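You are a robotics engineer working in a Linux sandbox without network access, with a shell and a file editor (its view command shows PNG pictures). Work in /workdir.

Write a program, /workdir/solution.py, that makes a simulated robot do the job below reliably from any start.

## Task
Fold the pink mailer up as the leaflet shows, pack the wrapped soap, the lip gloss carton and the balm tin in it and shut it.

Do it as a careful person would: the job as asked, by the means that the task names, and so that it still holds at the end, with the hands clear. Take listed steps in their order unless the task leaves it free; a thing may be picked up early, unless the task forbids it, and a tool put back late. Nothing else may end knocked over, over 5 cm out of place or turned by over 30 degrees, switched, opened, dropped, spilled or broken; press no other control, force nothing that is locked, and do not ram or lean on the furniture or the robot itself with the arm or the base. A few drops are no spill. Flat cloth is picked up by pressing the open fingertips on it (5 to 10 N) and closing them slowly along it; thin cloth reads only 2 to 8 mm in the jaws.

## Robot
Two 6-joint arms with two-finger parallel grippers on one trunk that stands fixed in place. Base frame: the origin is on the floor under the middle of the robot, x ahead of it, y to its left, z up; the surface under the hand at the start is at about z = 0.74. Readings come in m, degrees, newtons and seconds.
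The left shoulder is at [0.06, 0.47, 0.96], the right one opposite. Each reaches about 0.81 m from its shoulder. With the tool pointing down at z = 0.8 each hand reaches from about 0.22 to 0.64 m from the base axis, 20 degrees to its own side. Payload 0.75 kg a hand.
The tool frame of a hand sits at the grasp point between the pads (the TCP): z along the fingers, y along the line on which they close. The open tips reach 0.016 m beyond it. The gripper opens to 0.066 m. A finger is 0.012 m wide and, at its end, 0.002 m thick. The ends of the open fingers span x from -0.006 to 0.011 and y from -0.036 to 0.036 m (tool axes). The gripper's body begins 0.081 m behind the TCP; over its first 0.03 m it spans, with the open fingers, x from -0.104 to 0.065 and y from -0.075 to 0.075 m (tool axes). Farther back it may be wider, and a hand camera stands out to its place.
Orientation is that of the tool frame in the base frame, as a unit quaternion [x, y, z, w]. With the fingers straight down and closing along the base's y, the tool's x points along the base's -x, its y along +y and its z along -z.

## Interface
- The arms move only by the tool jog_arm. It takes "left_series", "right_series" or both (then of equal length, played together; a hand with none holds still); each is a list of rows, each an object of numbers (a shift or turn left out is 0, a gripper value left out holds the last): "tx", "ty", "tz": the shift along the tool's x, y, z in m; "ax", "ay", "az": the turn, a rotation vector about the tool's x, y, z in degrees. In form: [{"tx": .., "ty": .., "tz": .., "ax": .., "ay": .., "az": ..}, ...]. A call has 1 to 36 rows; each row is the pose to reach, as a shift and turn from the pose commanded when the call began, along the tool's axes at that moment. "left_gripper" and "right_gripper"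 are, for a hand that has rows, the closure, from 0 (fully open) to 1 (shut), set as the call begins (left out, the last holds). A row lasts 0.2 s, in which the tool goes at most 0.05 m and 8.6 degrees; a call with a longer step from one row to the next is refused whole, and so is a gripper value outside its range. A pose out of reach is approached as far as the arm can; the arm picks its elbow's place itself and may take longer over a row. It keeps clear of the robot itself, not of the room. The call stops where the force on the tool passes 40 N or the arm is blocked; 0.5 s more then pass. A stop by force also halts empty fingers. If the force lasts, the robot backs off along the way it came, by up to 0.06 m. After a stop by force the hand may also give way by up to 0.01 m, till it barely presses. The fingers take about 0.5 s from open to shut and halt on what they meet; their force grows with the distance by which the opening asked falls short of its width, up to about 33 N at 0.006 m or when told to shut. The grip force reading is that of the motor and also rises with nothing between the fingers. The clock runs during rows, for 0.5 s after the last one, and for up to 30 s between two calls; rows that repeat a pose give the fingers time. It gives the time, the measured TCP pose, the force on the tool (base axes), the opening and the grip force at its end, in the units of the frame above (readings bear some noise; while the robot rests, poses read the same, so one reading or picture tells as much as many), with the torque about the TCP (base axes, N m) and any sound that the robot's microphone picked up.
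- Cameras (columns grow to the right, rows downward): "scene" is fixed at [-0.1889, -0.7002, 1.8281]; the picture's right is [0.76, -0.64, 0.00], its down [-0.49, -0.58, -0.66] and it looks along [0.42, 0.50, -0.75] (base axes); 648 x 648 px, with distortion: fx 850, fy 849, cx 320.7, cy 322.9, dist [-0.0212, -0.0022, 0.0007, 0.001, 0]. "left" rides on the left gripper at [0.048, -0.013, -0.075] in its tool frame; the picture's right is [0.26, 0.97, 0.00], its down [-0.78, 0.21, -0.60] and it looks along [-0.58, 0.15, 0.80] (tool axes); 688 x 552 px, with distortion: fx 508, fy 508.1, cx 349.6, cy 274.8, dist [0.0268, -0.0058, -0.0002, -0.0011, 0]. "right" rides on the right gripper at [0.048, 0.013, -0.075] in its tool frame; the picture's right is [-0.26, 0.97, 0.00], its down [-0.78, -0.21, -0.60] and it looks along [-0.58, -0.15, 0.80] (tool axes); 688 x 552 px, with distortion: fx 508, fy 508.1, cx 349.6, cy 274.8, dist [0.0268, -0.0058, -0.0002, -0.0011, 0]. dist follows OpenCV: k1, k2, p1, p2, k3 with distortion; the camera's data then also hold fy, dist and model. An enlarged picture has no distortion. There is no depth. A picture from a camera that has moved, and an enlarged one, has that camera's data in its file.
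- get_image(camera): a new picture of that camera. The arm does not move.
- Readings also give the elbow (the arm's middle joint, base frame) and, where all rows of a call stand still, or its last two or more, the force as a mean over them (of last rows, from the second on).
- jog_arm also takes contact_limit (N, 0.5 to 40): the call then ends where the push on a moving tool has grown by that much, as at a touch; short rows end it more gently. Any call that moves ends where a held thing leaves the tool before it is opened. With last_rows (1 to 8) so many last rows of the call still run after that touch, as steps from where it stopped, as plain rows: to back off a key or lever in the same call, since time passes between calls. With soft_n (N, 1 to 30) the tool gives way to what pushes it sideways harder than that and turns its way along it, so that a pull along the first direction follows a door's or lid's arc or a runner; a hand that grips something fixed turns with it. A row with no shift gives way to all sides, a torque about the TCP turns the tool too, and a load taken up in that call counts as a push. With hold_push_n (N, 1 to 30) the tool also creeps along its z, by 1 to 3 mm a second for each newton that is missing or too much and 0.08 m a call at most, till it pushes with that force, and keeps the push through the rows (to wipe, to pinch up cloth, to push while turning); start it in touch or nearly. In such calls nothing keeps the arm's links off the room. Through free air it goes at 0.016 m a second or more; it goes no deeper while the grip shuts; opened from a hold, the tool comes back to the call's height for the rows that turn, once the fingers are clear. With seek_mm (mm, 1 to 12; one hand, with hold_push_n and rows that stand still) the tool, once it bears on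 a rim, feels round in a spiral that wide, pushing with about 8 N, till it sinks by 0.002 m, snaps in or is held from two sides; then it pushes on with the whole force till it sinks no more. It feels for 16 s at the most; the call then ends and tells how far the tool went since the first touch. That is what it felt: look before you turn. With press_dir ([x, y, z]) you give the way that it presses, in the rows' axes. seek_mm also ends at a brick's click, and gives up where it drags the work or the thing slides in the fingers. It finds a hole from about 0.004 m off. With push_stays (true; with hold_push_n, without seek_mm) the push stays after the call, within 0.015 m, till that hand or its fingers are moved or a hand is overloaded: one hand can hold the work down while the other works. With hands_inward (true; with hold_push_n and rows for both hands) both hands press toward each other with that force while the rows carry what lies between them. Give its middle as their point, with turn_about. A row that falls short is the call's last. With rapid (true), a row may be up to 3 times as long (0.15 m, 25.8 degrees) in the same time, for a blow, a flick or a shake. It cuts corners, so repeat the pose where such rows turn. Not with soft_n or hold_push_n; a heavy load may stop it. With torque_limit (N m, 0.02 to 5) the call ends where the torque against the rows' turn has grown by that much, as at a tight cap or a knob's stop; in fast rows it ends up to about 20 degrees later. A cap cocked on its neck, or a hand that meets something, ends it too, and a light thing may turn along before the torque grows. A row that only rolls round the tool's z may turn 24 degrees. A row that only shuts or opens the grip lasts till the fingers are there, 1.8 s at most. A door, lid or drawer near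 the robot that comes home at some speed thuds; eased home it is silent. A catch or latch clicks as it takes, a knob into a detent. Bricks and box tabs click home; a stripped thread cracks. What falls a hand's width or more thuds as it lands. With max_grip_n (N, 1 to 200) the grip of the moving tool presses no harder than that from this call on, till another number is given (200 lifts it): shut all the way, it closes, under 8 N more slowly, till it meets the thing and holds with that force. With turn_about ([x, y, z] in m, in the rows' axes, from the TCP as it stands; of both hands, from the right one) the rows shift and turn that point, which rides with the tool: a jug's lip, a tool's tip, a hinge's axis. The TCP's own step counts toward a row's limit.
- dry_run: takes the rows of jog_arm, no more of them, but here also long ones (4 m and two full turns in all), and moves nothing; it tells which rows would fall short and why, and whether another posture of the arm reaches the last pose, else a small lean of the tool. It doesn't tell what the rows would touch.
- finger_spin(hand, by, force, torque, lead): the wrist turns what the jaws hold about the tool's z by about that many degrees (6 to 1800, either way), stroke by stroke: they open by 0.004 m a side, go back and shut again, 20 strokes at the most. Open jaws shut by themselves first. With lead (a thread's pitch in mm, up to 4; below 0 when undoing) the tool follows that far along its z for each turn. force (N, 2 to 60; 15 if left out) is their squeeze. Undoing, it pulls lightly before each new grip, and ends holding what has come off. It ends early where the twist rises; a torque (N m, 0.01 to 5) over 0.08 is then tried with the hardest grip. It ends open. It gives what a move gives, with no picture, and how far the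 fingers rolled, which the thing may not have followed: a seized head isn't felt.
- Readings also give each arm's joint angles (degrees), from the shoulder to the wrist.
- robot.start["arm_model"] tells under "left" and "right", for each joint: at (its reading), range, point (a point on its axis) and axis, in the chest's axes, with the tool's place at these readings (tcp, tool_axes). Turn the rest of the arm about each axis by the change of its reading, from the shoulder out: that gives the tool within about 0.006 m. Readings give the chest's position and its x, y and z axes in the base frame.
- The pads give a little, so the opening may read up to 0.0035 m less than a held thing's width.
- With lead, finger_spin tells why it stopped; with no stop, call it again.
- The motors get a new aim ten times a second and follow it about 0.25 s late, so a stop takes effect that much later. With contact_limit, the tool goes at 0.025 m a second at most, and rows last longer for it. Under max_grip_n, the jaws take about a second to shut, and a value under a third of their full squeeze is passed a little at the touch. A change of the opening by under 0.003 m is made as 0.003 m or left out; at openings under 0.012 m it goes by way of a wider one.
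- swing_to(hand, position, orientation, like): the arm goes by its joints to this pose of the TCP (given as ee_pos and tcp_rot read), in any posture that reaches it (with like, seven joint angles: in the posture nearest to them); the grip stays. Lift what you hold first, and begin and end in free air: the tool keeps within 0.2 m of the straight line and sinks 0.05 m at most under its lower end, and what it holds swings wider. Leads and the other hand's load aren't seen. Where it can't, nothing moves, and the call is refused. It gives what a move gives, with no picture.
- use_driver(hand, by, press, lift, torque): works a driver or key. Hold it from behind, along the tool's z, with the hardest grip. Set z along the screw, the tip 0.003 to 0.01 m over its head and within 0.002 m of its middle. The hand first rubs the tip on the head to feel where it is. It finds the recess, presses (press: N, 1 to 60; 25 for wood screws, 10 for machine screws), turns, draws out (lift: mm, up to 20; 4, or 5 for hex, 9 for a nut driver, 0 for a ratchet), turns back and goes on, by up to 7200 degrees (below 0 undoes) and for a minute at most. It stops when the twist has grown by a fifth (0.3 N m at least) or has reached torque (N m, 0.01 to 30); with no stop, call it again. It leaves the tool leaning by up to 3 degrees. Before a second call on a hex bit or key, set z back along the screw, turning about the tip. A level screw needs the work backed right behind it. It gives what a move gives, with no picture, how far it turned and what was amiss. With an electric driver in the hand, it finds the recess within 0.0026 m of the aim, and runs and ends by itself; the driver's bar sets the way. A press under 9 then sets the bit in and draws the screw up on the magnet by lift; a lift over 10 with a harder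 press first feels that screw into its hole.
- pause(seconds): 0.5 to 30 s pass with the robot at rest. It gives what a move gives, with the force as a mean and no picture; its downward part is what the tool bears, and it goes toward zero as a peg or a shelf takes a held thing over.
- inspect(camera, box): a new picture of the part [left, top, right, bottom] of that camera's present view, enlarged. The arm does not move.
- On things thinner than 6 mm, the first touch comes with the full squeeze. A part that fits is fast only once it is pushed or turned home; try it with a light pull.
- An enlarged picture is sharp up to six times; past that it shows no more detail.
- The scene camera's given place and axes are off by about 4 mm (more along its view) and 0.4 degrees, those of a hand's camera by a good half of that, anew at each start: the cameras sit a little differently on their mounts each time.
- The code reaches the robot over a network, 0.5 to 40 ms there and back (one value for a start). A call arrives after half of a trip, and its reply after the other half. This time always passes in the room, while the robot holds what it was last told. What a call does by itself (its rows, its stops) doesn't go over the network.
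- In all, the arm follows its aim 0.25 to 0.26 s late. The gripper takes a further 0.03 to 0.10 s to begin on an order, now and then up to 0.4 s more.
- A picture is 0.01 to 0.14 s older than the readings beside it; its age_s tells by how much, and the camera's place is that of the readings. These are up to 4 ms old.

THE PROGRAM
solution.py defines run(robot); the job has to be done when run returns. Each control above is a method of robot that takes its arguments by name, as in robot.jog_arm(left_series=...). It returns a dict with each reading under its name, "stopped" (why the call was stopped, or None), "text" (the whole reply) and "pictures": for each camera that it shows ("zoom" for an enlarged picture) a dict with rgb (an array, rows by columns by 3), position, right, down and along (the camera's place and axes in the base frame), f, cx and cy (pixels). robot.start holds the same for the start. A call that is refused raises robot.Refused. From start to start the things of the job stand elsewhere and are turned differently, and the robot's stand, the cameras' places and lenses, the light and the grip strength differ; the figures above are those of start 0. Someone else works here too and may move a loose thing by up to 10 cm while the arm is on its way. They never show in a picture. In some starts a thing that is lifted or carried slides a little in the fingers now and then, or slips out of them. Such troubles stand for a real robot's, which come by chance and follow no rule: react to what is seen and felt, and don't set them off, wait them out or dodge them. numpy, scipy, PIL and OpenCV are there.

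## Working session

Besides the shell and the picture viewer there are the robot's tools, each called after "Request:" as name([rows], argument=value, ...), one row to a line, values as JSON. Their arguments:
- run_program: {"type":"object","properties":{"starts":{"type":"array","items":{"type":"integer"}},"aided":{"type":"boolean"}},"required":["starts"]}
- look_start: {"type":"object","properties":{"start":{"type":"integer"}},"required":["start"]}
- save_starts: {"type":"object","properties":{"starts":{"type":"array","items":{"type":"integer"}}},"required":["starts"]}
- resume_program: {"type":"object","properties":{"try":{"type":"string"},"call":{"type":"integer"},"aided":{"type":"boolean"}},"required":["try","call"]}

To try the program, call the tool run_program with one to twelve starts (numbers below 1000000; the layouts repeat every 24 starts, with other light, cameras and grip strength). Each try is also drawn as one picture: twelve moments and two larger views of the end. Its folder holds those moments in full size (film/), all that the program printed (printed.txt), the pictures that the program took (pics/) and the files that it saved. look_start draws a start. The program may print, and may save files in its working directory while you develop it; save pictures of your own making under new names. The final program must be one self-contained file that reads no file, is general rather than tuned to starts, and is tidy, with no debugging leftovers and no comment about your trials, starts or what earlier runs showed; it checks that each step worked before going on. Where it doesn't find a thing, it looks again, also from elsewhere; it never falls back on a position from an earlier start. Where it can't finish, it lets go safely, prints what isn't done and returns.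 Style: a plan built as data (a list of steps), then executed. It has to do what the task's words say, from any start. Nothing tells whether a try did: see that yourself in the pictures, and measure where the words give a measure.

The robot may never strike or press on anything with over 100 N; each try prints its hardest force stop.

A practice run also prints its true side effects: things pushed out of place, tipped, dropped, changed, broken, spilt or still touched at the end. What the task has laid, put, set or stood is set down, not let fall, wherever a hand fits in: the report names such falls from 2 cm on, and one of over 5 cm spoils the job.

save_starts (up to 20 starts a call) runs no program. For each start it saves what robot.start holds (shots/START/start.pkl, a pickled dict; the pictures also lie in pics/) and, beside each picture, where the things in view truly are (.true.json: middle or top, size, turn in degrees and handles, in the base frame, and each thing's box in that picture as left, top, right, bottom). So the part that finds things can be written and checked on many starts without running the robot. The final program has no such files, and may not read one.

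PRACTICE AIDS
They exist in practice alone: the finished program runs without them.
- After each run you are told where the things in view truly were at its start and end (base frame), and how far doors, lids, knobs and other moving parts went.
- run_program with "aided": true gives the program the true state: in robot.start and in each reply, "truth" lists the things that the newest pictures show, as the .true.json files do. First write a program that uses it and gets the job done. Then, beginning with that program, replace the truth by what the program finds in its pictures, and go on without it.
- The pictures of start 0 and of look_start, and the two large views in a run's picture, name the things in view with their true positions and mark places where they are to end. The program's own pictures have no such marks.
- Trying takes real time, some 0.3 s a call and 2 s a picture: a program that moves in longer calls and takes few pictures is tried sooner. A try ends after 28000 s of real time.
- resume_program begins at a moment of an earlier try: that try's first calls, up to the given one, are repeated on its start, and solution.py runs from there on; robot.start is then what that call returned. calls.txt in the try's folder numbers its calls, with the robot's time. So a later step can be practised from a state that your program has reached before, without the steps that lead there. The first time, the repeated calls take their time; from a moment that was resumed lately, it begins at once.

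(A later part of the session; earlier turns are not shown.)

```bash
cd /workdir; wc -l src/*; cat src/60_steps.py
```

```text
     5 src/00_head.txt
    99 src/10_geometry.py
   353 src/20_arm.py
    90 src/30_camera.py
   125 src/40_blank.py
    46 src/45_mailer.py
   194 src/46_sight.py
    66 src/47_ways.py
    49 src/48_items.py
    89 src/50_survey.py
   278 src/55_job.py
   594 src/60_steps.py
   114 src/70_plan.py
  2102 total
# ---------------------------------------------------------------- the steps

SETTING_TIME = 9                           # seconds that a crease is held to make it stay
EAR_FOLDED = 62

# Where the mailer lies for each part of the work, so that both hands reach it:
# x (on a near and on a far table), y and yaw.
WALL_STATION = (0.385, 0.385, 0.185, -45)
TURNING_PLACE = (0.37, 0.25)
EAR_STATION = {"left": (0.395, 0.41, 0.22, -95), "right": (0.375, 0.40, 0.22, 88)}
ROLL_STATION = (0.355, 0.39, 0.11, -88)
PACKING_STATION = (0.35, 0.38, 0.10, -27)

WING, EAR = "left lid wing", "left back ear"
HANDLES = {WING: (-136, 192), EAR: (-145, 86)}    # where these flaps are taken at their edges


def spanning(flap, roll, angle, height, opening):
    """The tool pose with one fingertip on the card and the other outside a flap's edge, tilted by an angle."""
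    R, (u, v) = facing(180, angle, roll), HANDLES[flap]
    return pose(R, np.array([u + 62, v, height]) * MM - R @ tip(int(np.sign(R[0, 1])), opening * MM))


def scooping(flap, inside, height):
    """The tool pose with the lower finger so far inside a flap's edge."""
    R, (u, v) = facing(0, 52, -90), HANDLES[flap]
    return fingertip((u + inside, v, height), R, -int(np.sign(R[2, 1])), 30)


def holding(flap, wall=0, angle=38, lean=0):
    return pinching(flap, {"back wall": wall, flap: angle}, HANDLES[flap][1], 30, -90, lean)


def lift_ease(job, flap, roll, box=None):
    return job.ease("left", [spanning(flap, roll, *way, 66) for way in ((-2, 70), (-2, 0), (35, 0), (35, 60))], box)


def take_ease(job, flap, box=None):
    return job.ease("left", [scooping(flap, -16, 45), scooping(flap, -16, 3), holding(flap)], box)


def lift_flap(job, flap):
    """Pinch a flap between its edge and the card, and bend it up far enough to get a finger under it."""
    def span(*way):
        return spanning(flap, roll, *way)
    roll = max((-90, 90), key=lambda roll: lift_ease(job, flap, roll) - roll / 30)
    job.go("left", span(-2, 40, 66), opening=66)
    job.look_closely("left")
    job.line("left", span(-2, 8, 66), free=True)
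    job.rig.settle("left")
    job.look_closely("left")
    job.line("left", span(-2, 1, 66), speed=0.012)
    job.rig.press({"left": 18})
    height = 1 + (job.at("left")[2, 3] - span(-2, 1, 66)[2, 3]) / MM
    job.line("left", span(-2, height, 61), opening=0, max_grip_n=9, wait=2, speed=0.012)
    job.note("pinch")
    job.line("left", *[span(angle, height, 61) for angle in (10, 20, 28, 35)], speed=0.03)
    job.note("bent")
    job.wait(2)
    job.line("left", span(35, height + 2, 66), forces=np.zeros(3), opening=66, max_grip_n=200, wait=1)
    job.line("left", span(35, 45, 66))
    job.angles[flap] = 17


def take_flap(job, flap):
    """Slide a finger under a lifted flap and grip it."""
    job.go("left", scooping(flap, -16, 40), opening=30)
    job.line("left", scooping(flap, -14, 3), free=True)
    job.line("left", scooping(flap, 22, 4))
    job.line("left", holding(flap), opening=0, wait=3)
    job.note("gripped")
    job.check_grip("left", flap)


def leave_flap(job, flap):
    job.jaws("left", 30)
    job.line("left", scooping(flap, 15, 8), scooping(flap, -16, 10), scooping(flap, -16, 40), speed=0.1)
    job.angles[flap] = 19


def on_free_table(job, T):
    """A pose of the flat blank, shifted away from the leaflet and the board as far as needed."""
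    corners = np.insert(OUTLINE, 2, 0, 1)
    far = max(apply(job.box, corners)[:, 0].max(), job.bounds[0] + 0.02)
    return shift(min(0, far - apply(T, corners)[:, 0].max()), max(0, -0.015 - apply(T, corners)[:, 1].min())) @ T


def slide_blank(job, flap, goal):
    start = on_free_table(job, job.box)
    way = [on_free_table(job, blend(start, goal, s)) for s in np.linspace(0, 1, 9)[:-1]]
    job.carry({"left": holding(flap)}, [up(3) @ T for T in way] + [goal], speed=0.06)
    job.check_grip("left", flap)
    job.note("there")


def wing_ease(job, box=None):
    return min(max(lift_ease(job, WING, roll, box) for roll in (-90, 90)), take_ease(job, WING, box))


def wing_in_reach(job):
    lifted = [flap for flap in HANDLES if job.angles[flap] > 9]
    ease = take_ease(job, WING) if WING in lifted else wing_ease(job)
    return job.angles["back wall"] > 12 or ease > (4 if lifted else 11)


def fetch_blank(job):
    """Slide the blank by an ear to where the hand can get at the lid's wing."""
    places = [on_free_table(job, job.place((x - 0.025, x, y, yaw)))
              for x in (0.37, 0.39) for y in (0.15, 0.19, 0.23) for yaw in (-72, -66, -60, -54)]
    goal = max(places, key=lambda box: min(wing_ease(job, box), take_ease(job, EAR, box) + 4))
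    job.note(f"goal {goal[:2,3]*1000} {yaw_of(goal):.0f} {wing_ease(job, goal):.0f} {take_ease(job, EAR, goal):.0f}")
    take_flap(job, EAR)
    slide_blank(job, EAR, goal)
    leave_flap(job, EAR)


def rock_blank(job):
    """Start the back wall's crease by the wing, then lay the lid down so that the floor tips up."""
    def grip(wall):
        return holding(WING, wall, *between(wall, [(0, 38, 0), (15, 34, -25), (35, 25, -55), (60, 15, -72), (120, 10, -72)]))
    first = job.angles["back wall"]
    if first < 12:
        take_flap(job, WING)
        slide_blank(job, WING, job.place(WALL_STATION))
    else:
        start = holding(WING, first, job.angles[WING], -28)
        job.go("left", back(start, 45), opening=50)
        job.line("left", start)
        job.take("left", WING)
    job.hold_down("right", (65, -25), facing(job.bearing("right", 65, -25), 42), 22)
    walls = np.linspace(first, 105, 17)[1:]
    job.line("left", *map(grip, walls), forces=[3 * panel_poses({"back wall": wall})["lid"][:3, 2] for wall in walls], speed=0.08)
    job.note(105)
    job.wait(4)
    job.line("left", grip(90), grip(75), grip(62), holding(WING, 55, 18, -55), holding(WING, 48, 20, -40),
             holding(WING, 44, 22, -28), forces=np.zeros(3), speed=0.1)
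    job.angles["back wall"] = 44
    job.let_up("right")
    job.park("right")
    job.check_grip("left", WING)
    job.line("left", *[holding(WING, wall, 42 - wall / 2.2, -28) for wall in (34, 24, 14, 5)], speed=0.08)
    job.note("laid")
    job.rock = 44
    leave_flap(job, WING)


def raise_front_wall(job):
    def grip(angle, rock=0.0, height=30):
        return rocked(rock) @ pinching("front wall", {"front wall": angle}, 25, height, 90, 5)
    first, rock = job.angles["front wall"], job.rock
    job.go("left", grip(first, rock, 90), opening=66)
    job.line("left", grip(first, rock))
    job.take("left", "front wall")
    job.line("left", *[grip(first + (60 - first) * s, rock * (1 - s)) for s in np.linspace(0, 1, 7)[1:]],
             *[grip(angle) for angle in np.linspace(60, 140, 9)[1:]], forces=-3 * EZ, speed=0.07)
    job.angles["front wall"], job.rock = 75, 0.0
    job.wait(SETTING_TIME)
    job.line("left", *[grip(angle) for angle in (128, 116, 104, 92, 84)], forces=np.zeros(3), speed=0.07)
    job.jaws("left", 40)
    job.line("left", grip(84, height=85), speed=0.1)


def raise_back_wall(job):
    def contact(angle, gap=0.0):
        heading, tilt, u, v = between(angle, [(45, -46, 85, -48, 202), (90, -58, 65, 15, 175), (118, -58, 40, 25, 160),
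                                              (132, -58, 22, 25, 125), (140, -58, 12, 25, 108)])
        return pushing("lid", {"back wall": angle, "lid": 3 * (v > 122)}, (u, v), facing(heading, tilt, -90), gap=gap)
    first = job.angles["back wall"]
    job.hold_down("right", (160, -25), facing(job.bearing("right", 160, -25) + 13, 37), 24)
    job.go("left", back(contact(first, 18)[0], 75), opening=0)
    job.line("left", contact(first, 16)[0], speed=0.08)
    job.push_through("left", [contact(angle) for angle in np.linspace(first, 140, 15)], 5)
    job.push_through("left", [contact(140)], 8)
    job.note(140)
    job.wait(SETTING_TIME)
    job.push_through("left", [contact(angle) for angle in np.linspace(140, 70, 8)], 1)
    job.angles["back wall"] = 83
    job.let_up("right")


def turn_mailer(job, station):
    start, station, arm = job.box, job.place(station), job.rig.arms["left"]
    place = TURNING_PLACE if job.angles["left outer wall"] < 45 else (start[:2, 3] + station[:2, 3]) / 2
    options = []
    for roll in (90, -90):
        grip = pinching("front wall", job.angles, 0, 25, roll)
        for change in (yaw_of(station) - yaw_of(start)) % 360 - np.array([0, 360]):
            way = [flat(*place, yaw_of(start) + change * s, start[2, 3] + 0.008) for s in np.linspace(0, 1, 13)]
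            way = [up(8) @ start, *way, up(8) @ station, station]
            options.append((min(25, *[arm.margin(T @ grip) for T in way]) - abs(change) / 60, grip, way))
    _, grip, way = max(options, key=lambda option: option[0])
    job.go("left", back(grip, 60), opening=40)
    job.line("left", grip)
    job.take("left", "front wall")
    job.carry({"left": grip}, way, speed=0.08)
    job.jaws("left", 40)
    job.line("left", back(grip, 50), speed=0.12)


def inward(side, swing=0.0):
    """The heading across the mailer from one of its sides, swung toward the lid."""
    return 90 + SENSE[side] * (90 - swing)


def fold_ears(job, side):
    sense = SENSE[side]

    def contact(wall, angle, gap=0.0):
        ear = f"{side} {wall} ear"
        swing, = between(angle, [(0, -8), (90, 10), (140, 15)] if wall == "back" else [(0, 10), (140, 0)])
        tilt, height = between(angle, [(25, 55, 30), (70, 46, 20)])
        spot = (sense * 136, (59.5 + height) * (1 if wall == "back" else -1))
        return pushing(ear, {**job.angles, ear: angle}, spot, facing(inward(side, swing), tilt, -90 * sense), gap=gap)
    job.hold_down("right", (-sense * 145, -8), facing(inward(OTHER[side], 0), 32), 18)
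    for wall in ("back", "front"):
        first = job.angles[f"{side} {wall} ear"]
        if first > EAR_FOLDED:
            continue
        start = contact(wall, 0, 14)[0]
        job.go("left", shift(sense * 0.025) @ start, opening=0)
        job.line("left", start, speed=0.08)
        job.push_through("left", [contact(wall, angle) for angle in np.linspace(0, 143, 11)], 3.5)
        job.note(143)
        job.wait(SETTING_TIME)
        job.push_through("left", [contact(wall, angle) for angle in np.linspace(130, 65, 5)], 0)
        job.angles.update({f"{side} {wall} ear": 85, f"{wall} wall": min(job.angles[f"{wall} wall"], 74)})
        job.line("left", up(15) @ shift(sense * 0.03) @ job.at("left"), speed=0.12)
    job.let_up("right")


def straighten_lid(job):
    """Stand the back wall upright and flatten the wing, so that the side walls pass."""
    def grip(wall, wing):
        return pinching(WING, {**job.angles, "back wall": wall, WING: wing}, 190, 28, -90, -25)
    first = grip(job.angles["back wall"], job.angles[WING])
    job.hold_down("right", (145, -8), facing(180, 32), 20)
    job.go("left", back(first, 45), opening=60)
    job.line("left", first)
    job.take("left", WING)
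    job.line("left", grip(90, 5), grip(99, -10), grip(99, -27), speed=0.06)
    job.note("pushed")
    job.wait(3)
    job.line("left", grip(96, -12), grip(88, -3), speed=0.05)
    job.jaws("left", 40)
    job.line("left", back(job.at("left"), 45), speed=0.12)
    job.angles.update({"back wall": 83, WING: -4})
    job.let_up("right")


def side_angles(side, outer, roll=0.0):
    return {f"{side} outer wall": outer, f"{side} wall top": 0.55 * roll, f"{side} inner wall": 0.45 * roll}


def side_axes(side, tilt, lean):
    return turn(EX, lean) @ facing(inward(side), tilt, 90 * SENSE[side])


def side_contact(side, outer, roll=0.0, opening=0.0, gap=0.0):
    """The inner fingertip on a side's flap, with its outer wall raised and its inner wall rolled by these angles."""
    R = side_axes(side, *between(outer + roll, [(15, 46, 0), (45, 55, 0), (90, 36, 0), (135, 22, 10), (180, 12, 22)]))
    return pushing(f"{side} inner wall", side_angles(side, outer, roll), (SENSE[side] * 207, -8), R,
                   int(np.sign(-SENSE[side] * R[0, 1])), opening, gap)


def steadying(side, angle):
    """The other hand's grip on the front wall while a side is folded."""
    return pinching("front wall", {"front wall": angle}, -SENSE[side] * 35, 30, -90 * SENSE[side], -22 * SENSE[side])


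def get_under_side(job, side):
    """Tip the mailer by its front wall, and put the fingers under the side's flap."""
    sense, holder, held = SENSE[side], OTHER[side], job.at(OTHER[side])
    edge = 95 if holder in job.locked else 227
    rise = np.degrees(np.arcsin(62 / (227 + edge)))

    def tipped(share):
        return shift(-sense * edge * MM) @ pose(turn(EY, -sense * rise * share)) @ shift(sense * edge * MM) @ held
    under, lifting = side_contact(side, 14)[0], side_contact(side, 16)[0]
    job.go(side, up(15) @ shift(sense * 0.055) @ under, opening=0)
    job.line(holder, tipped(0.5), tipped(1))
    job.line(side, under)
    job.move({holder: [tipped(0.3), held, steadying(side, 91)], side: [under, lifting, lifting]},
             forces={holder: [0 * EZ, -8 * EZ, -18 * EZ]})


def press_tabs(job, side):
    """Astride the rolled wall, squeeze and rock it until its tabs click; tell whether they did."""
    sense, clicks = SENSE[side], job.rig.clicks

    def astride(opening, height, tilt=0):
        return fingertip((sense * (94.5 - opening / 2), -5, height), turn(EY, sense * tilt) @ side_axes(side, 0, 22))
    for _ in range(3):
        for opening, height in ((46, 42), (36, 38), (26, 35), (17, 35)):
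            job.line(side, astride(opening, height), opening=opening, forces=-2 * EZ, wait=1)
        job.line(side, astride(9, 35, 4), opening=0, max_grip_n=14, forces=np.zeros(3), wait=5)
        job.note('comb')
        for tilt in (-9, 4) * 4:
            if job.rig.clicks == clicks:
                job.jaws(side, 0, max_grip_n=200 if tilt < 0 else 8)
                job.line(side, astride(9, 33, tilt), forces=-11 * EZ, speed=0.01, wait=4)
                job.note(tilt)
        job.line(side, astride(9, 33), forces=np.zeros(3), opening=26, max_grip_n=200, wait=2)
        if job.rig.clicks > clicks:
            break
    job.line(side, back(astride(9, 33), 55), speed=0.1)
    return job.rig.clicks > clicks


def roll_side(job, side):
    """Raise a side's outer wall and roll its inner wall over the ears."""
    holder, first = OTHER[side], steadying(side, job.angles["front wall"])
    outer, roll = job.angles[f"{side} outer wall"], job.angles[f"{side} wall top"] + job.angles[f"{side} inner wall"]
    job.go(holder, back(first, 55), opening=40)
    job.line(holder, first)
    job.take(holder, "front wall")
    if outer < 20:
        get_under_side(job, side)
    else:
        job.line(holder, steadying(side, 91), forces=-18 * EZ)
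        job.go(side, side_contact(side, outer, roll, gap=25)[0], opening=0)
    job.push_through(side, [side_contact(side, angle, roll) for angle in np.linspace(max(outer, 20), 90, 8)], 2.5)
    job.angles.update(side_angles(side, 55, roll))
    job.note(90)
    if not job.lies_at(ROLL_STATION):
        job.line(holder, job.at(holder), forces=-10 * EZ)
        job.carry({hand: job.at(hand) for hand in HANDS}, [blend(job.box, job.place(ROLL_STATION), s) for s in (0.25, 0.5, 0.75, 1)])
        job.line(holder, job.at(holder), forces=-18 * EZ)
    for opening in (22, 44, 66):
        job.line(side, side_contact(side, 90, max(roll, opening / 4), opening)[0], opening=opening)
    job.push_through(side, [side_contact(side, 90, max(roll, angle), 66) for angle in (30, 45, 60, 75, 90, 100)], 6)
    job.note(100)
    job.line(side, side_contact(side, 90, 115, 56)[0], opening=56)
    job.angles.update(side_angles(side, 80, 110))
    if press_tabs(job, side):
        job.lock(side)
    job.line(holder, steadying(side, 90), forces=np.zeros(3))
    job.jaws(holder, 30)
    job.line(holder, back(steadying(side, 90), 55), speed=0.12)


def fold_wing(job, side):
    """Push a wing round with one finger, then pinch it to the lid with the other one behind."""
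    sense, holder, wing = SENSE[side], OTHER[side], f"{side} lid wing"
    grip = pinching("front wall", {"front wall": 90}, -sense * 12, 28, -90 * sense, -20 * sense)

    def contact(angle, opening=66, gap=0.0):
        swing, give = between(angle, [(0, -20, 8), (15, -17, 12), (35, -13, 18), (60, -6, 14), (90, 0, 4), (115, 0, 0)])
        angles = {**job.angles, wing: angle, "lid": job.angles["lid"] + give * (not gap)}
        return pushing(wing, angles, (sense * 120, 168), facing(inward(side, swing), 62), sense, opening, gap)
    first = job.angles[wing]
    opening = 66 * (first > 20)
    job.go(holder, up(55) @ grip, opening=40)
    job.line(holder, grip)
    job.take(holder, "front wall")
    job.line(holder, grip, forces=-12 * EZ)
    job.go(side, back(contact(first, opening, 14)[0], 35), opening=opening)
    job.line(side, contact(first, opening, 14)[0], speed=0.08)
    job.line(side, contact(first + 10)[0], opening=66)
    job.note("opened")
    job.push_through(side, [contact(angle) for angle in np.linspace(first + 15, 118, 8)], 5)
    job.note(118)
    job.line(side, contact(135, 40)[0], opening=40)
    job.line(side, contact(160, 16)[0], opening=16, max_grip_n=14, wait=3)
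    job.note(160)
    job.wait(SETTING_TIME)
    job.line(side, contact(135, 40)[0], opening=40, max_grip_n=200)
    job.line(side, contact(118)[0], opening=66)
    job.push_through(side, [contact(angle) for angle in (105, 90, 75)], 0)
    job.angles[wing] = 95
    job.line(side, back(job.at(side), 45), speed=0.12)
    job.line(holder, grip, forces=np.zeros(3))
    job.jaws(holder, 30)
    job.line(holder, up(55) @ grip, speed=0.12)


Item = namedtuple("Item", "width squeeze lowered left_at")    # mm across the jaws, N, and two places along u
ITEMS = {"soap": Item(48, 12, -22, -24), "carton": Item(22, 6, 30, -5), "tin": Item(48, 12, 42, 40)}
PACKING_TILT, GRIP_HEIGHT = 29, 9


def item_views(job):
    """Pictures of the board and the table round it, from the scene camera and then from the right hand's."""
    corners = np.array([(x, y, BOARD_TOP) for x in (0.22, 0.68) for y in (-0.5, 0.03)])
    yield enlarged(job.rig, job.camera, corners, 0.02), job.camera
    for x, y in ((0.42, -0.22), (0.33, -0.12), (0.52, -0.15), (0.45, -0.38)):
        yield job.hover("right", np.array([x, y, BOARD_TOP]), 0.33)


def find_item(job, item):
    """An item's place and yaw outside the mailer."""
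    best = (0,)
    for view in item_views(job):
        best = max(best, spot(*view, item, np.array([0.45, -0.24, BOARD_TOP + ITEM_HEIGHT]), (0.26, 0.3), range(0, 180, 6)))
        job.note(f"found {item} {np.array(best) * (100, 1000, 1000, 1)}")
        if best[0] > 0.74:
            break
    if best[0] < 0.6:
        raise Trouble(f"the {item} was not found")
    return best[1:]


def look_inside(job):
    """Note which items lie in the mailer."""
    view, middle = job.hover("right", job.box[:3, 3], 0.32), apply(job.box, (0, 0, CARD + ITEM_HEIGHT))
    for item in ITEMS:
        sure, x, y, _ = spot(*view, item, middle, (0.08, 0.08), range(0, 180, 6))
        if sure > 0.5 and (abs(apply(inv(job.box), (x, y, 0))[:2]) < (0.075, 0.05)).all():
            job.packed.add(item)
    job.dev_packed(view)  # dev


def reach_item(job, item):
    """Put the right hand's fingers round an item, steering by its camera; give the hand's pose there."""
    arm = job.rig.arms["right"]
    x, y, yaw = find_item(job, item)

    def grasp(heading, tilt):
        return flat(x, y, heading, TABLE) @ fingertip((4, 0, GRIP_HEIGHT), facing(0, tilt))

    def merit(heading, tilt):
        T = grasp(heading, tilt)
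        margin = min(16, *map(arm.margin, (T, back(T, 75) @ shift(0.02), up(85) @ T)))
        return margin + tilt / 3 - abs(wrap(heading - yaw, 180)) / 15 - abs(arm.solve(T)[5]) / 40 if margin > 0 else -99
    headings = yaw + (np.arange(0, 360, 15) if item == "tin" else np.array([0, 180]))
    heading, tilt = max(((h, t) for h in headings for t in PACKING_TILT - np.array([0, 7, 14, 21])), key=lambda way: merit(*way))
    job.travel("right", back(grasp(heading, tilt), 75) @ shift(0.02), opening=66)
    for look in range(5):
        before, top = grasp(heading, tilt), np.array([x, y, BOARD_TOP + ITEM_HEIGHT])
        sure, x, y, heading = spot(*job.hand_picture("right"), item, top, (0.045, 0.045), heading + np.r_[0, -30:31:2])
        job.note(f"close {item} {sure:.2f} {x*1000:.0f} {y*1000:.0f} {heading:.0f}")
        if sure < 0.33:
            raise Trouble(f"the {item} is no longer where it was")
        if look and apart(before, grasp(heading, tilt))[0] < 0.008:
            break
        job.reach_through("right", back(grasp(heading, tilt), 35), free=True)
    job.reach_through("right", back(grasp(heading, tilt), 35), jaws={"right": (ITEMS[item].width + 15) * MM}, wait=2)
    job.reach_through("right", grasp(heading, tilt))
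    job.check_place("right", 8)
    return grasp(heading, tilt)


def inside(u, height, v=5):
    """The right hand's pose with an item at a height over the mailer's floor."""
    return fingertip((u, v, GRIP_HEIGHT + 1 + height), turn(EY, -u / 3.6) @ facing(90, PACKING_TILT))


def holds(job, item):
    return -7 < job.rig.arms["right"].opening / MM - ITEMS[item].width < 5


def carry_in(job, item, grasp):
    """Carry an item into the mailer and slide it up against those before it; tell where it then is."""
    def check_hold():
        if not holds(job, item):
            raise Trouble(f"the right hand has no hold of the {item}")
    _, _, lowered, left_at = ITEMS[item]
    check_hold()
    job.lifted.add(item)
    job.reach_through("right", up(30) @ grasp)
    check_hold()
    if not job.rig.glide({"right": [up(85) @ grasp, job.box @ inside(0, 90, -30)]}):
        raise Trouble("the right hand was stopped on its way")
    job.dev_held(item, grasp, "over")  # dev
    check_hold()
    job.confirm()
    job.line("right", inside(lowered, 80), inside(lowered, 3), speed=0.04)
    check_hold()
    job.check_place("right", 25)
    if job.miss("right")[2] > 9:
        job.rig.press({"right": 0})
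        return lowered
    job.line("right", inside(left_at, 0), speed=0.04)
    return left_at


def put_back(job, grasp):
    """Set a held item down where it was taken."""
    high = job.rig.arms["right"].tool()
    high[2, 3] = max(high[2, 3], grasp[2, 3] + 0.085)
    job.rig.recover(["right"])
    job.rig.line({"right": high})
    job.rig.glide({"right": up(85) @ grasp})
    job.rig.line({"right": up(1) @ grasp})


def pack(job, item):
    if item in job.lifted:
        look_inside(job)
        if item in job.packed:
            return
    grasp = reach_item(job, item)
    job.grip("right", ITEMS[item].squeeze)
    try:
        u = carry_in(job, item, grasp)
    except Trouble:
        if holds(job, item):
            put_back(job, grasp)
        raise
    job.note("lowered")
    job.jaws("right", ITEMS[item].width + 7, max_grip_n=200)
    job.line("right", inside(u, 30), inside(u / 2, 80), speed=0.08)
    look_inside(job)


def reopen_lid(job):
    """Pin the front wall under the right fingers' flank, and lift a lid that has sprung half open back upright."""
    def under(lid, gap):
        T = panel_poses({**job.angles, "lid": lid})["tuck flap"]
        return fingertip(apply(T, np.array([-60, 262, 3 + gap]) * MM) / MM, facing(25, 48), toward=-T[:3, 2])
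    first, brace = job.angles["lid"], fingertip((50, -40, 61), facing(110, 75, 90))
    job.go("right", up(12) @ back(brace, 60), opening=0)
    job.line("right", up(12) @ brace, brace)
    job.rig.press({"right": 14})
    job.note("braced")
    job.go("left", back(under(first, 42), 55), opening=0)
    job.line("left", under(first, 42))
    job.note("under")
    job.line("left", *map(under, np.linspace(first, -35, 9), np.linspace(26, 4, 9)))
    job.note("back")
    job.wait(SETTING_TIME)
    job.line("left", under(-15, 15), under(0, 35), shift(-0.05) @ under(0, 35), speed=0.08)
    job.let_up("right", 15)
    job.line("right", back(job.at("right"), 50), speed=0.12)
    job.angles["lid"] = 5


def holding_tuck(job, lid, tuck):
    return pinching("tuck flap", {**job.angles, "lid": lid, "tuck flap": tuck}, -25, 28, -90, 30)


def crease_tuck(job):
    first = job.angles["tuck flap"]
    job.go("left", back(holding_tuck(job, job.angles["lid"], first), 45), opening=46)
    job.line("left", holding_tuck(job, job.angles["lid"], first))
    job.take("left", "tuck flap")
    job.line("left", holding_tuck(job, -2, first), forces=-7 * EZ)
    job.line("left", *[holding_tuck(job, -2, angle) for angle in np.linspace(first, 104, 9)[1:]], speed=0.07)
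    job.wait(SETTING_TIME)
    job.line("left", *[holding_tuck(job, -2, angle) for angle in (90, 78, 66)], forces=np.zeros(3), speed=0.07)
    job.jaws("left", 30)
    job.line("left", back(job.at("left"), 45), speed=0.1)
    job.angles["tuck flap"] = 62


def astride_tuck(job, lid, tuck, on_tuck=32, on_lid=32):
    """The tool pose and the opening with fingertips on the tuck flap and the lid, so far from their crease."""
    poses = panel_poses({**job.angles, "lid": lid, "tuck flap": tuck})
    front, rear = (apply(poses[name], (0, v * MM, 0)) for name, v in (("tuck flap", 237 + on_tuck), ("lid", 237 - on_lid)))
    R = facing(90, np.degrees(np.arctan2(*(rear - front)[:0:-1])), 90)
    return pose(R, (front + rear) / 2 - R @ tip(0)), np.linalg.norm(rear - front) / MM


def lid_in_reach(job):
    poses = [holding_tuck(job, -2, 104), astride_tuck(job, 0, 60)[0], astride_tuck(job, 60, 118)[0]]
    return job.lies_at(PACKING_STATION) or job.ease("left", poses) > 5


def lid_contact(job, lid, tilt):
    R = facing(90, tilt, 90)
    return pushing("lid", {**job.angles, "lid": lid}, (0, 176), R, int(np.sign(R[1, 1])), 66)


def tuck_lid_in(job):
    """Bend the tuck flap in, lead it behind the front wall, and push the lid down.

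    The rear finger bears low on the lid, where its push offsets the front finger's, so that the mailer stays put."""
    def follow(*ways):
        for way in ways:
            T, opening = astride_tuck(job, *way)
            job.line("left", T, opening=opening - 3, forces=-2 * EZ, speed=0.03)
            job.note(way)
    T, opening = astride_tuck(job, job.angles["lid"], job.angles["tuck flap"])
    job.go("left", back(T, 40), opening=opening)
    job.line("left", T)
    follow((2, 78), (6, 92, 34, 34), (12, 105, 37, 40), (18, 118, 40, 52), (24, 122, 42, 68))
    job.wait(SETTING_TIME)
    follow((36, 120, 42, 68), (48, 120, 42, 68), (58, 120, 42, 68), (65, 118, 39, 66))
    job.note("in")
    job.line("left", lid_contact(job, 68, 10)[0], opening=66, speed=0.04)
    job.push_through("left", [lid_contact(job, *way) for way in ((72, 0), (80, -10), (90, -10))], 5, speed=0.04)
    job.note("down")
    job.wait(SETTING_TIME)
    job.let_up("left")
    job.angles.update({"lid": 90, "tuck flap": 90})


def press_lid(job):
    R = facing(90, 0)
    job.go("left", pushing("lid", job.angles, (0, 210), R, 0, 66, gap=35)[0], opening=66)
    job.push_through("left", [pushing("lid", {**job.angles, "lid": lid}, (0, 210), R, 0, 66) for lid in (job.angles["lid"], 90)], 5, speed=0.03)
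    job.rig.press({"left": 12})
    job.wait(SETTING_TIME)
    job.let_up("left")
    job.angles["lid"] = 90
```

```bash
cd /workdir; cat src/70_plan.py src/55_job.py
```

```text
# ---------------------------------------------------------------- the plan
# A step is an action with its arguments, a check of its outcome, the creases that it changes,
# and the steps whose outcome has to be there before it.

Step = namedtuple("Step", "action arguments check watched needs", defaults=((), ()))
ATTEMPTS = 7
LID = ("lid", "tuck flap")


def bent(least, *names):
    """A check that creases stand at more than an angle, and the creases to watch for it."""
    return lambda job: min(job.angles[name] for name in names) > least, names


def turning(*stations):
    """Take the mailer to the first of some stations, unless it lies at any of them."""
    return Step(turn_mailer, stations[:1], lambda job: any(map(job.lies_at, stations)))


def lifting(flap):
    return Step(lift_flap, (flap,), lambda job: job.angles[flap] + job.angles["back wall"] > 9, (flap,))


def ears(side):
    return Step(fold_ears, (side,), *bent(EAR_FOLDED, f"{side} front ear", f"{side} back ear"), [turning(EAR_STATION[side])])


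def rolling(side, *stations):
    return Step(roll_side, (side,), lambda job: side in job.locked, tuple(side_angles(side, 0)), [turning(*stations)])


def winging(side):
    wing = f"{side} lid wing"
    return Step(fold_wing, (side,), *bent(84, wing), [turning(ROLL_STATION)])


def packing(item):
    return Step(pack, (item,), lambda job: item in job.packed, (), [turning(PACKING_STATION)])


FETCHING = Step(fetch_blank, (), wing_in_reach, (), [lifting(EAR)])
ROCKING = Step(rock_blank, (), lambda job: job.rock + job.angles["front wall"] > 28, ("rock", "back wall"), [FETCHING, lifting(WING)])
REOPENING = Step(reopen_lid, (), lambda job: job.angles["lid"] < 25, LID)
FACING = Step(turn_mailer, (PACKING_STATION,), lid_in_reach)
CREASING = Step(crease_tuck, (), *bent(52, "tuck flap"), [FACING])
TUCKING = Step(tuck_lid_in, (), lambda job: job.angles["lid"] > 66 and job.angles["tuck flap"] > 72, LID,
               [REOPENING, winging("left"), winging("right"), CREASING, FACING])

PLAN = [
    ("raise the front wall",
     Step(raise_front_wall, (), lambda job: job.angles["front wall"] > 60 and not job.rock, ("front wall",), [ROCKING])),
    ("raise the back wall", Step(raise_back_wall, (), *bent(68, "back wall"), [turning(WALL_STATION)])),
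    ("fold the right ears in", ears("right")),
    ("fold the left ears in", ears("left")),
    ("straighten the lid",
     Step(straighten_lid, (), lambda job: job.angles["back wall"] > 76 and job.angles[WING] < 10, (WING,),
          [turning(EAR_STATION["left"])])),
    ("roll the right side", rolling("right", EAR_STATION["left"], ROLL_STATION)),
    ("roll the left side", rolling("left", ROLL_STATION)),
    ("fold the lid's left wing", winging("left")),
    ("fold the lid's right wing", winging("right")),
    ("pack the soap", packing("soap")),
    ("pack the lip gloss carton", packing("carton")),
    ("pack the balm tin", packing("tin")),
    ("shut the lid", Step(press_lid, (), lambda job: TUCKING.check(job) and job.angles["lid"] > 85, LID, [TUCKING])),
]


def perform(job, step):
    """See to what a step needs, do it, look, and check its outcome."""
    for need in step.needs:
        if not need.check(job):
            perform(job, need)
    job.touched, job.watched = False, step.watched
    step.action(job, *step.arguments)
    job.park(*HANDS)
    job.look()
    job.note(f"{step.action.__name__} done")
    if not step.check(job):
        raise Trouble(f"{step.action.__name__.replace('_', ' ')} did not come out right")


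def achieve(job, step):
    """Perform a step; after trouble, let go, look and take up from what is seen."""
    for attempt in range(ATTEMPTS):
        try:
            if attempt:
                job.let_go()
                job.look()
            if not attempt or not step.check(job):
                perform(job, step)
            return
        except (Trouble, job.rig.robot.Refused) as trouble:
            print(f"Trouble: {trouble}.")
            job.note(f"TROUBLE {trouble}")
    raise Trouble("a step failed again and again")


def run(robot):
    job, left_to_do = None, list(PLAN)
    try:
        rig = Rig(robot)
        job = Job(rig, *survey(rig))
        while left_to_do:
            achieve(job, left_to_do[0][1])
            left_to_do.pop(0)
        print("The mailer is folded, packed and shut.")
    except (Trouble, robot.Refused) as trouble:
        print(f"Stopped, as {trouble}. Not done: {', '.join(name for name, _ in left_to_do)}.")
        if job:
            with suppress(Trouble, robot.Refused):
                job.let_go()
# ---------------------------------------------------------------- poses at the mailer
# From here on, places on the mailer are given in mm in its own frame.

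def between(x, table):
    """A row of a table, interpolated at x in its first column."""
    table = np.array(table, float)
    return [np.interp(x, table[:, 0], column) for column in table.T[1:]]


def tip_corners(finger, opening):
    return np.array([(x, side * (opening / 2 + y), TIP_Z) for x in (-0.0016, 0.008) for y in (0, 0.0025)
                     for side in ((finger,) if finger else (-1, 1))])


def fingertip(point, R, finger=0, opening=0.0, toward=-EZ):
    """The tool pose in which a fingertip, coming in the given direction, just touches a point."""
    corners = tip_corners(finger, opening * MM)
    middle = corners.mean(0)
    return pose(R, np.array(point) * MM - R @ middle - toward * ((corners - middle) @ R.T @ toward).max())


def pushing(panel, angles, spot, R, finger=0, opening=0.0, gap=0.0):
    """The tool pose with a fingertip on a panel's outer face, and the way that it pushes."""
    T = panel_poses(angles)[panel]
    return fingertip(apply(T, np.array([*spot, -gap]) * MM) / MM, R, finger, opening, T[:3, 2]), T[:3, 2]


def pinching(panel, angles, along, height, roll, lean=0.0):
    """The tool pose with a panel between the jaws, their tips at a height above its crease."""
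    _, point, out, _ = PANELS[panel]
    R = turn(EZ, lean) @ facing(np.degrees(np.arctan2(-out[1], -out[0])), 90, roll)
    tips = point + (out * height + abs(out[[1, 0, 2]]) * along) * MM
    return panel_poses(angles)[panel] @ pose(R, tips - R @ tip(0))


def up(mm):
    return shift(z=mm * MM)


def back(T, mm):
    """A tool pose drawn back along the fingers."""
    return T @ shift(z=-mm * MM)


class Job:
    """The rig, what is known of the mailer, and moves given in the mailer's frame."""

    def __init__(self, rig, blank, camera):
        self.rig, self.box, self.rock, self.camera = rig, blank, 0.0, camera
        self.bounds = free_bounds(blank)
        self.angles = {name: 0.0 for name in PANELS if name != "floor"}
        self.loose = {name for name in self.angles if not name.endswith(("outer wall", "wall top", "inner wall"))}
        self.locked, self.lifted, self.packed, self.touched = set(), set(), set(), False
        self.watched, self.last_seen = (), self.state()

    def lock(self, side):
        """A side has clicked home, which fixes its walls and ears."""
        fixed = {f"{side} {name}": angle for name, angle in (
            ("outer wall", 90), ("wall top", 90), ("inner wall", 90), ("front ear", 90), ("back ear", 90))}
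        self.angles.update(fixed, **{"front wall": 87, "back wall": 88})
        self.loose -= set(fixed)
        self.locked.add(side)

    # ---- looking

    def state(self):
        return dict(self.angles, x=self.box[0, 3], y=self.box[1, 3], yaw=yaw_of(self.box), rock=self.rock)

    def panels(self):
        return dict(zip(PANELS, placed_panels(self.state())))

    def scene_sight(self, margin=0.1):
        corners = np.vstack([apply(T, np.insert(PANELS[name][3], 2, 0, 1)) for name, T in self.panels().items()])
        balls = np.vstack([arm.whole_body(arm.joints, arm.opening) for arm in self.rig.arms.values()])
        return Sight(enlarged(self.rig, self.camera, corners, margin), self.camera, balls)

    def hand_picture(self, hand):
        """A picture by a hand's camera, and that camera's pose."""
        arm = self.rig.arms[hand]
        return self.rig.picture(hand), arm.tool() @ arm.camera

    def hover(self, hand, target, away, least_tilt=-15):
        """Point a hand's camera at a place, tilting the hand as little as the arm allows."""
        arm = self.rig.arms[hand]
        heading = np.degrees(np.arctan2(*(target - arm.shoulder)[1::-1]))
        poses = [pose(R, target - away * R @ arm.camera[:3, 2] - R @ arm.camera[:3, 3])
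                 for R in (facing(heading, tilt) for tilt in range(least_tilt, 50, 5))]
        self.travel(hand, max(poses, key=lambda T: min(arm.margin(T), 12)), 66)
        return self.hand_picture(hand)

    def hand_sight(self, hand, away, least_tilt=-15):
        sight = Sight(*self.hover(hand, self.box[:3, 3] + 0.05 * EZ, away, least_tilt))
        sight.ignore_fingers(self.rig.arms[hand].camera)
        self.park(hand)
        return sight

    def sights(self):
        """Views of the mailer, from the scene camera and then from either hand."""
        yield self.scene_sight()
        yield self.scene_sight(0.3)
        for hand in HANDS:
            yield self.hand_sight(hand, 0.5)

    def look(self):
        """Find how the mailer lies and how its creases stand; how far the lid is down shows best from the side."""
        self.take_in(self.sights())
        if "lid" in self.watched:
            self.take_in(self.hand_sight("left", away, tilt) for away, tilt in ((0.32, 15), (0.36, 5)))

    def take_in(self, sights):
        """Fit the mailer's model to views until one is clear, doubting the watched creases most."""
        doubtful = [name for name in self.watched if name.split()[0] not in self.locked or name in self.loose]
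        best = -1
        for sight in sights:
            seen = sight.interpret(self.state(), self.last_seen, self.loose, doubtful)
            if sight.agreement(seen) > best:
                best, state = sight.agreement(seen), seen
                self.seen, sight.share = (sight, state), best  # dev
            if best > 0.68:
                break
        if best < 0.5:
            raise Trouble("the mailer could not be made out")
        self.box = flat(state["x"], state["y"], state["yaw"], self.box[2, 3])
        self.angles = {name: state[name] for name in self.angles}
        self.rock = state["rock"] if state["rock"] > 8 else 0.0
        self.last_seen = self.state()

    def confirm(self):
        """Make sure that the mailer has not been moved while a hand was on its way to it."""
        sight, state = self.scene_sight(), self.state()
        seen = sight.refine(sight.locate(state, 0.13, range(-32, 33, 4)), POSE_SLACK, (12, 8, 5, 3))
        moved = np.hypot(seen["x"] - state["x"], seen["y"] - state["y"]) + 0.002 * abs(seen["yaw"] - state["yaw"])
        if moved > 0.018 and sight.merit(seen) > 1.04 * sight.merit(state):
            self.box = flat(seen["x"], seen["y"], seen["yaw"], self.box[2, 3])
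            raise Trouble("the mailer was moved")

    def look_closely(self, hand):
        """Refine the flat blank's place with a hand's camera."""
        picture, camera = self.hand_picture(hand)
        seen, match = fit_blank(picture, inv(camera) @ self.box, slack=(0.003, 0.01), spans=(35, 20, 10, 5, 3))
        if len(match[0]) > 25:
            middle = match[0].mean(0)
            self.box = self.box @ shift((apply(inv(self.box) @ camera @ seen, middle) - middle)[0])

    # ---- moving

    def place(self, station):
        return flat(np.interp(self.bounds[0], (0.585, 0.675), station[:2]), *station[2:], self.box[2, 3])

    def lies_at(self, station):
        distance, angle = apart(self.box, self.place(station))
        return distance < 0.025 and angle < 8

    def ease(self, hand, poses, box=None):
        """How well a hand gets to poses: its least margin, in degrees to the joints' limits or in mm to the room."""
        arm, box = self.rig.arms[hand], self.box if box is None else box
        margin = min(arm.margin(box @ T) for T in poses)
        if margin < 0:
            return margin
        joints = np.array([arm.solve(box @ T) for T in poses])
        return min(margin, 162 - joints[:, 2].max(), room_gap(arm, np.array([*map(arm.body, joints)]), self.bounds).min() / MM + 12)

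    def miss(self, hand):
        """How far a hand is from where it was sent, in mm along the base's axes."""
        arm = self.rig.arms[hand]
        return (arm.tool()[:3, 3] - arm.tool(arm.aim)[:3, 3]) / MM

    def check_place(self, hand, within):
        if np.linalg.norm(self.miss(hand)) > within:
            raise Trouble(f"something is in the {hand} hand's way")

    def take(self, hand, thing):
        """Shut a hand on the card."""
        self.check_place(hand, 12)
        self.jaws(hand, 0)
        self.check_grip(hand, thing)

    def check_grip(self, hand, thing, least=0.8, most=7):
        if not least < self.rig.arms[hand].opening / MM < most:
            raise Trouble(f"the {hand} hand has no hold of the {thing}")

    def at(self, hand):
        arm = self.rig.arms[hand]
        return inv(self.box) @ arm.tool(arm.aim)

    def bearing(self, hand, u=0, v=0):
        """The heading from a hand's shoulder to a place."""
        way = apply(self.box, (u * MM, v * MM, 0)) - self.rig.arms[hand].shoulder
        return np.degrees(np.arctan2(way[1], way[0])) - yaw_of(self.box)

    def travel(self, hand, goal, opening=None):
        """Take a hand through free air to a pose in the base frame."""
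        def gap(rows):
            balls = np.array([arm.body(q, width) for q in rows])
            return np.column_stack([room_gap(arm, balls, self.bounds), work_gap(balls, panels, other.body(other.aim, other.opening))])
        arm, other, panels = self.rig.arms[hand], self.rig.arms[OTHER[hand]], self.panels()
        width = arm.opening if opening is None else opening * MM
        self.rig.reach(hand, goal)
        if not self.rig.glide({hand: find_way(arm, goal, gap, self.box[:3, 3])}, jaws={} if opening is None else {hand: width}):
            raise Trouble(f"the {hand} hand was stopped on its way")
        self.check_place(hand, 14)

    def go(self, hand, T, opening=None):
        self.travel(hand, self.box @ T, opening)
        if not self.touched:
            self.confirm()

    def reach_through(self, hand, *poses, **options):
        """Go straight through poses in the base frame."""
        if not self.rig.line({hand: poses}, **options):
            raise Trouble(f"the {hand} hand was stopped")

    def carry(self, grips, way, **options):
        """Take the mailer through poses, with hands that hold it as given."""
        self.move({hand: [inv(self.box) @ T @ grip for T in way] for hand, grip in grips.items()}, **options)
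        self.box = way[-1]

    def move(self, ways, forces=None, **options):
        forces = {hand: np.broadcast_to(rows, (len(ways[hand]), 3)) @ self.box[:3, :3].T for hand, rows in (forces or {}).items()}
        self.touched = True
        if not self.rig.line({hand: [self.box @ T for T in way] for hand, way in ways.items()}, forces=forces, **options):
            raise Trouble(f"the {' and '.join(ways)} hand was stopped")

    def line(self, hand, *poses, forces=None, opening=None, **options):
        jaws = {} if opening is None else {hand: opening * MM}
        self.move({hand: poses}, None if forces is None else {hand: forces}, jaws=jaws, **options)

    def jaws(self, hand, opening, **options):
        return self.rig.jaws({hand: opening * MM}, **options)

    def push_through(self, hand, contacts, force, speed=0.07):
        """Follow contacts (a pose and the way that it pushes), allowing for the card's force."""
        self.line(hand, *[T for T, _ in contacts], forces=[way * force for _, way in contacts], speed=speed)

    def hold_down(self, hand, spot, R, force):
        """Pin the mailer to the table with shut fingers."""
        self.go(hand, fingertip((*spot, 40), R), opening=0)
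        self.line(hand, fingertip((*spot, 9), R), free=True)
        self.line(hand, fingertip((*spot, -1), R), speed=0.02)
        self.rig.press({hand: force})

    def let_up(self, hand, height=30):
        self.line(hand, up(4) @ self.at(hand), up(height) @ self.at(hand), forces=np.zeros(3), speed=0.12)

    def grip(self, hand, force):
        """Shut the jaws until they stand still, and tell their opening."""
        arm, before = self.rig.arms[hand], np.inf
        while before - arm.opening > MM:
            before = arm.opening
            self.jaws(hand, 0, max_grip_n=force, wait=4)
        return arm.opening / MM

    def park(self, *hands):
        for hand in hands:
            arm = self.rig.arms[hand]
            if apart(arm.tool(arm.aim), arm.home)[0] > 0.01:
                self.travel(hand, arm.home)

    def let_go(self):
        """Release what the hands hold, and take them away."""
        for hand in sorted(HANDS, key=lambda hand: self.rig.arms[hand].shut and self.rig.arms[hand].opening > MM):
            arm = self.rig.arms[hand]
            if apart(arm.tool(), arm.home)[0] < 0.03:
                continue
            self.rig.recover([hand])
            if arm.shut and arm.opening > MM:
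                self.jaws(hand, arm.opening / MM + 22, max_grip_n=200)
            ways = [up(rise) @ back(arm.tool(arm.aim), draw) for draw, rise in ((50, 10), (30, 20), (10, 40), (0, 0))]
            self.rig.line({hand: max(ways, key=lambda T: min(arm.margin(T), 3))})
        for hand in HANDS:
            try:
                self.park(hand)
            except Trouble:
                self.rig.recover([hand])
                self.park(hand)

    def wait(self, seconds):
        self.rig.note(self.rig.robot.pause(seconds=seconds))
```

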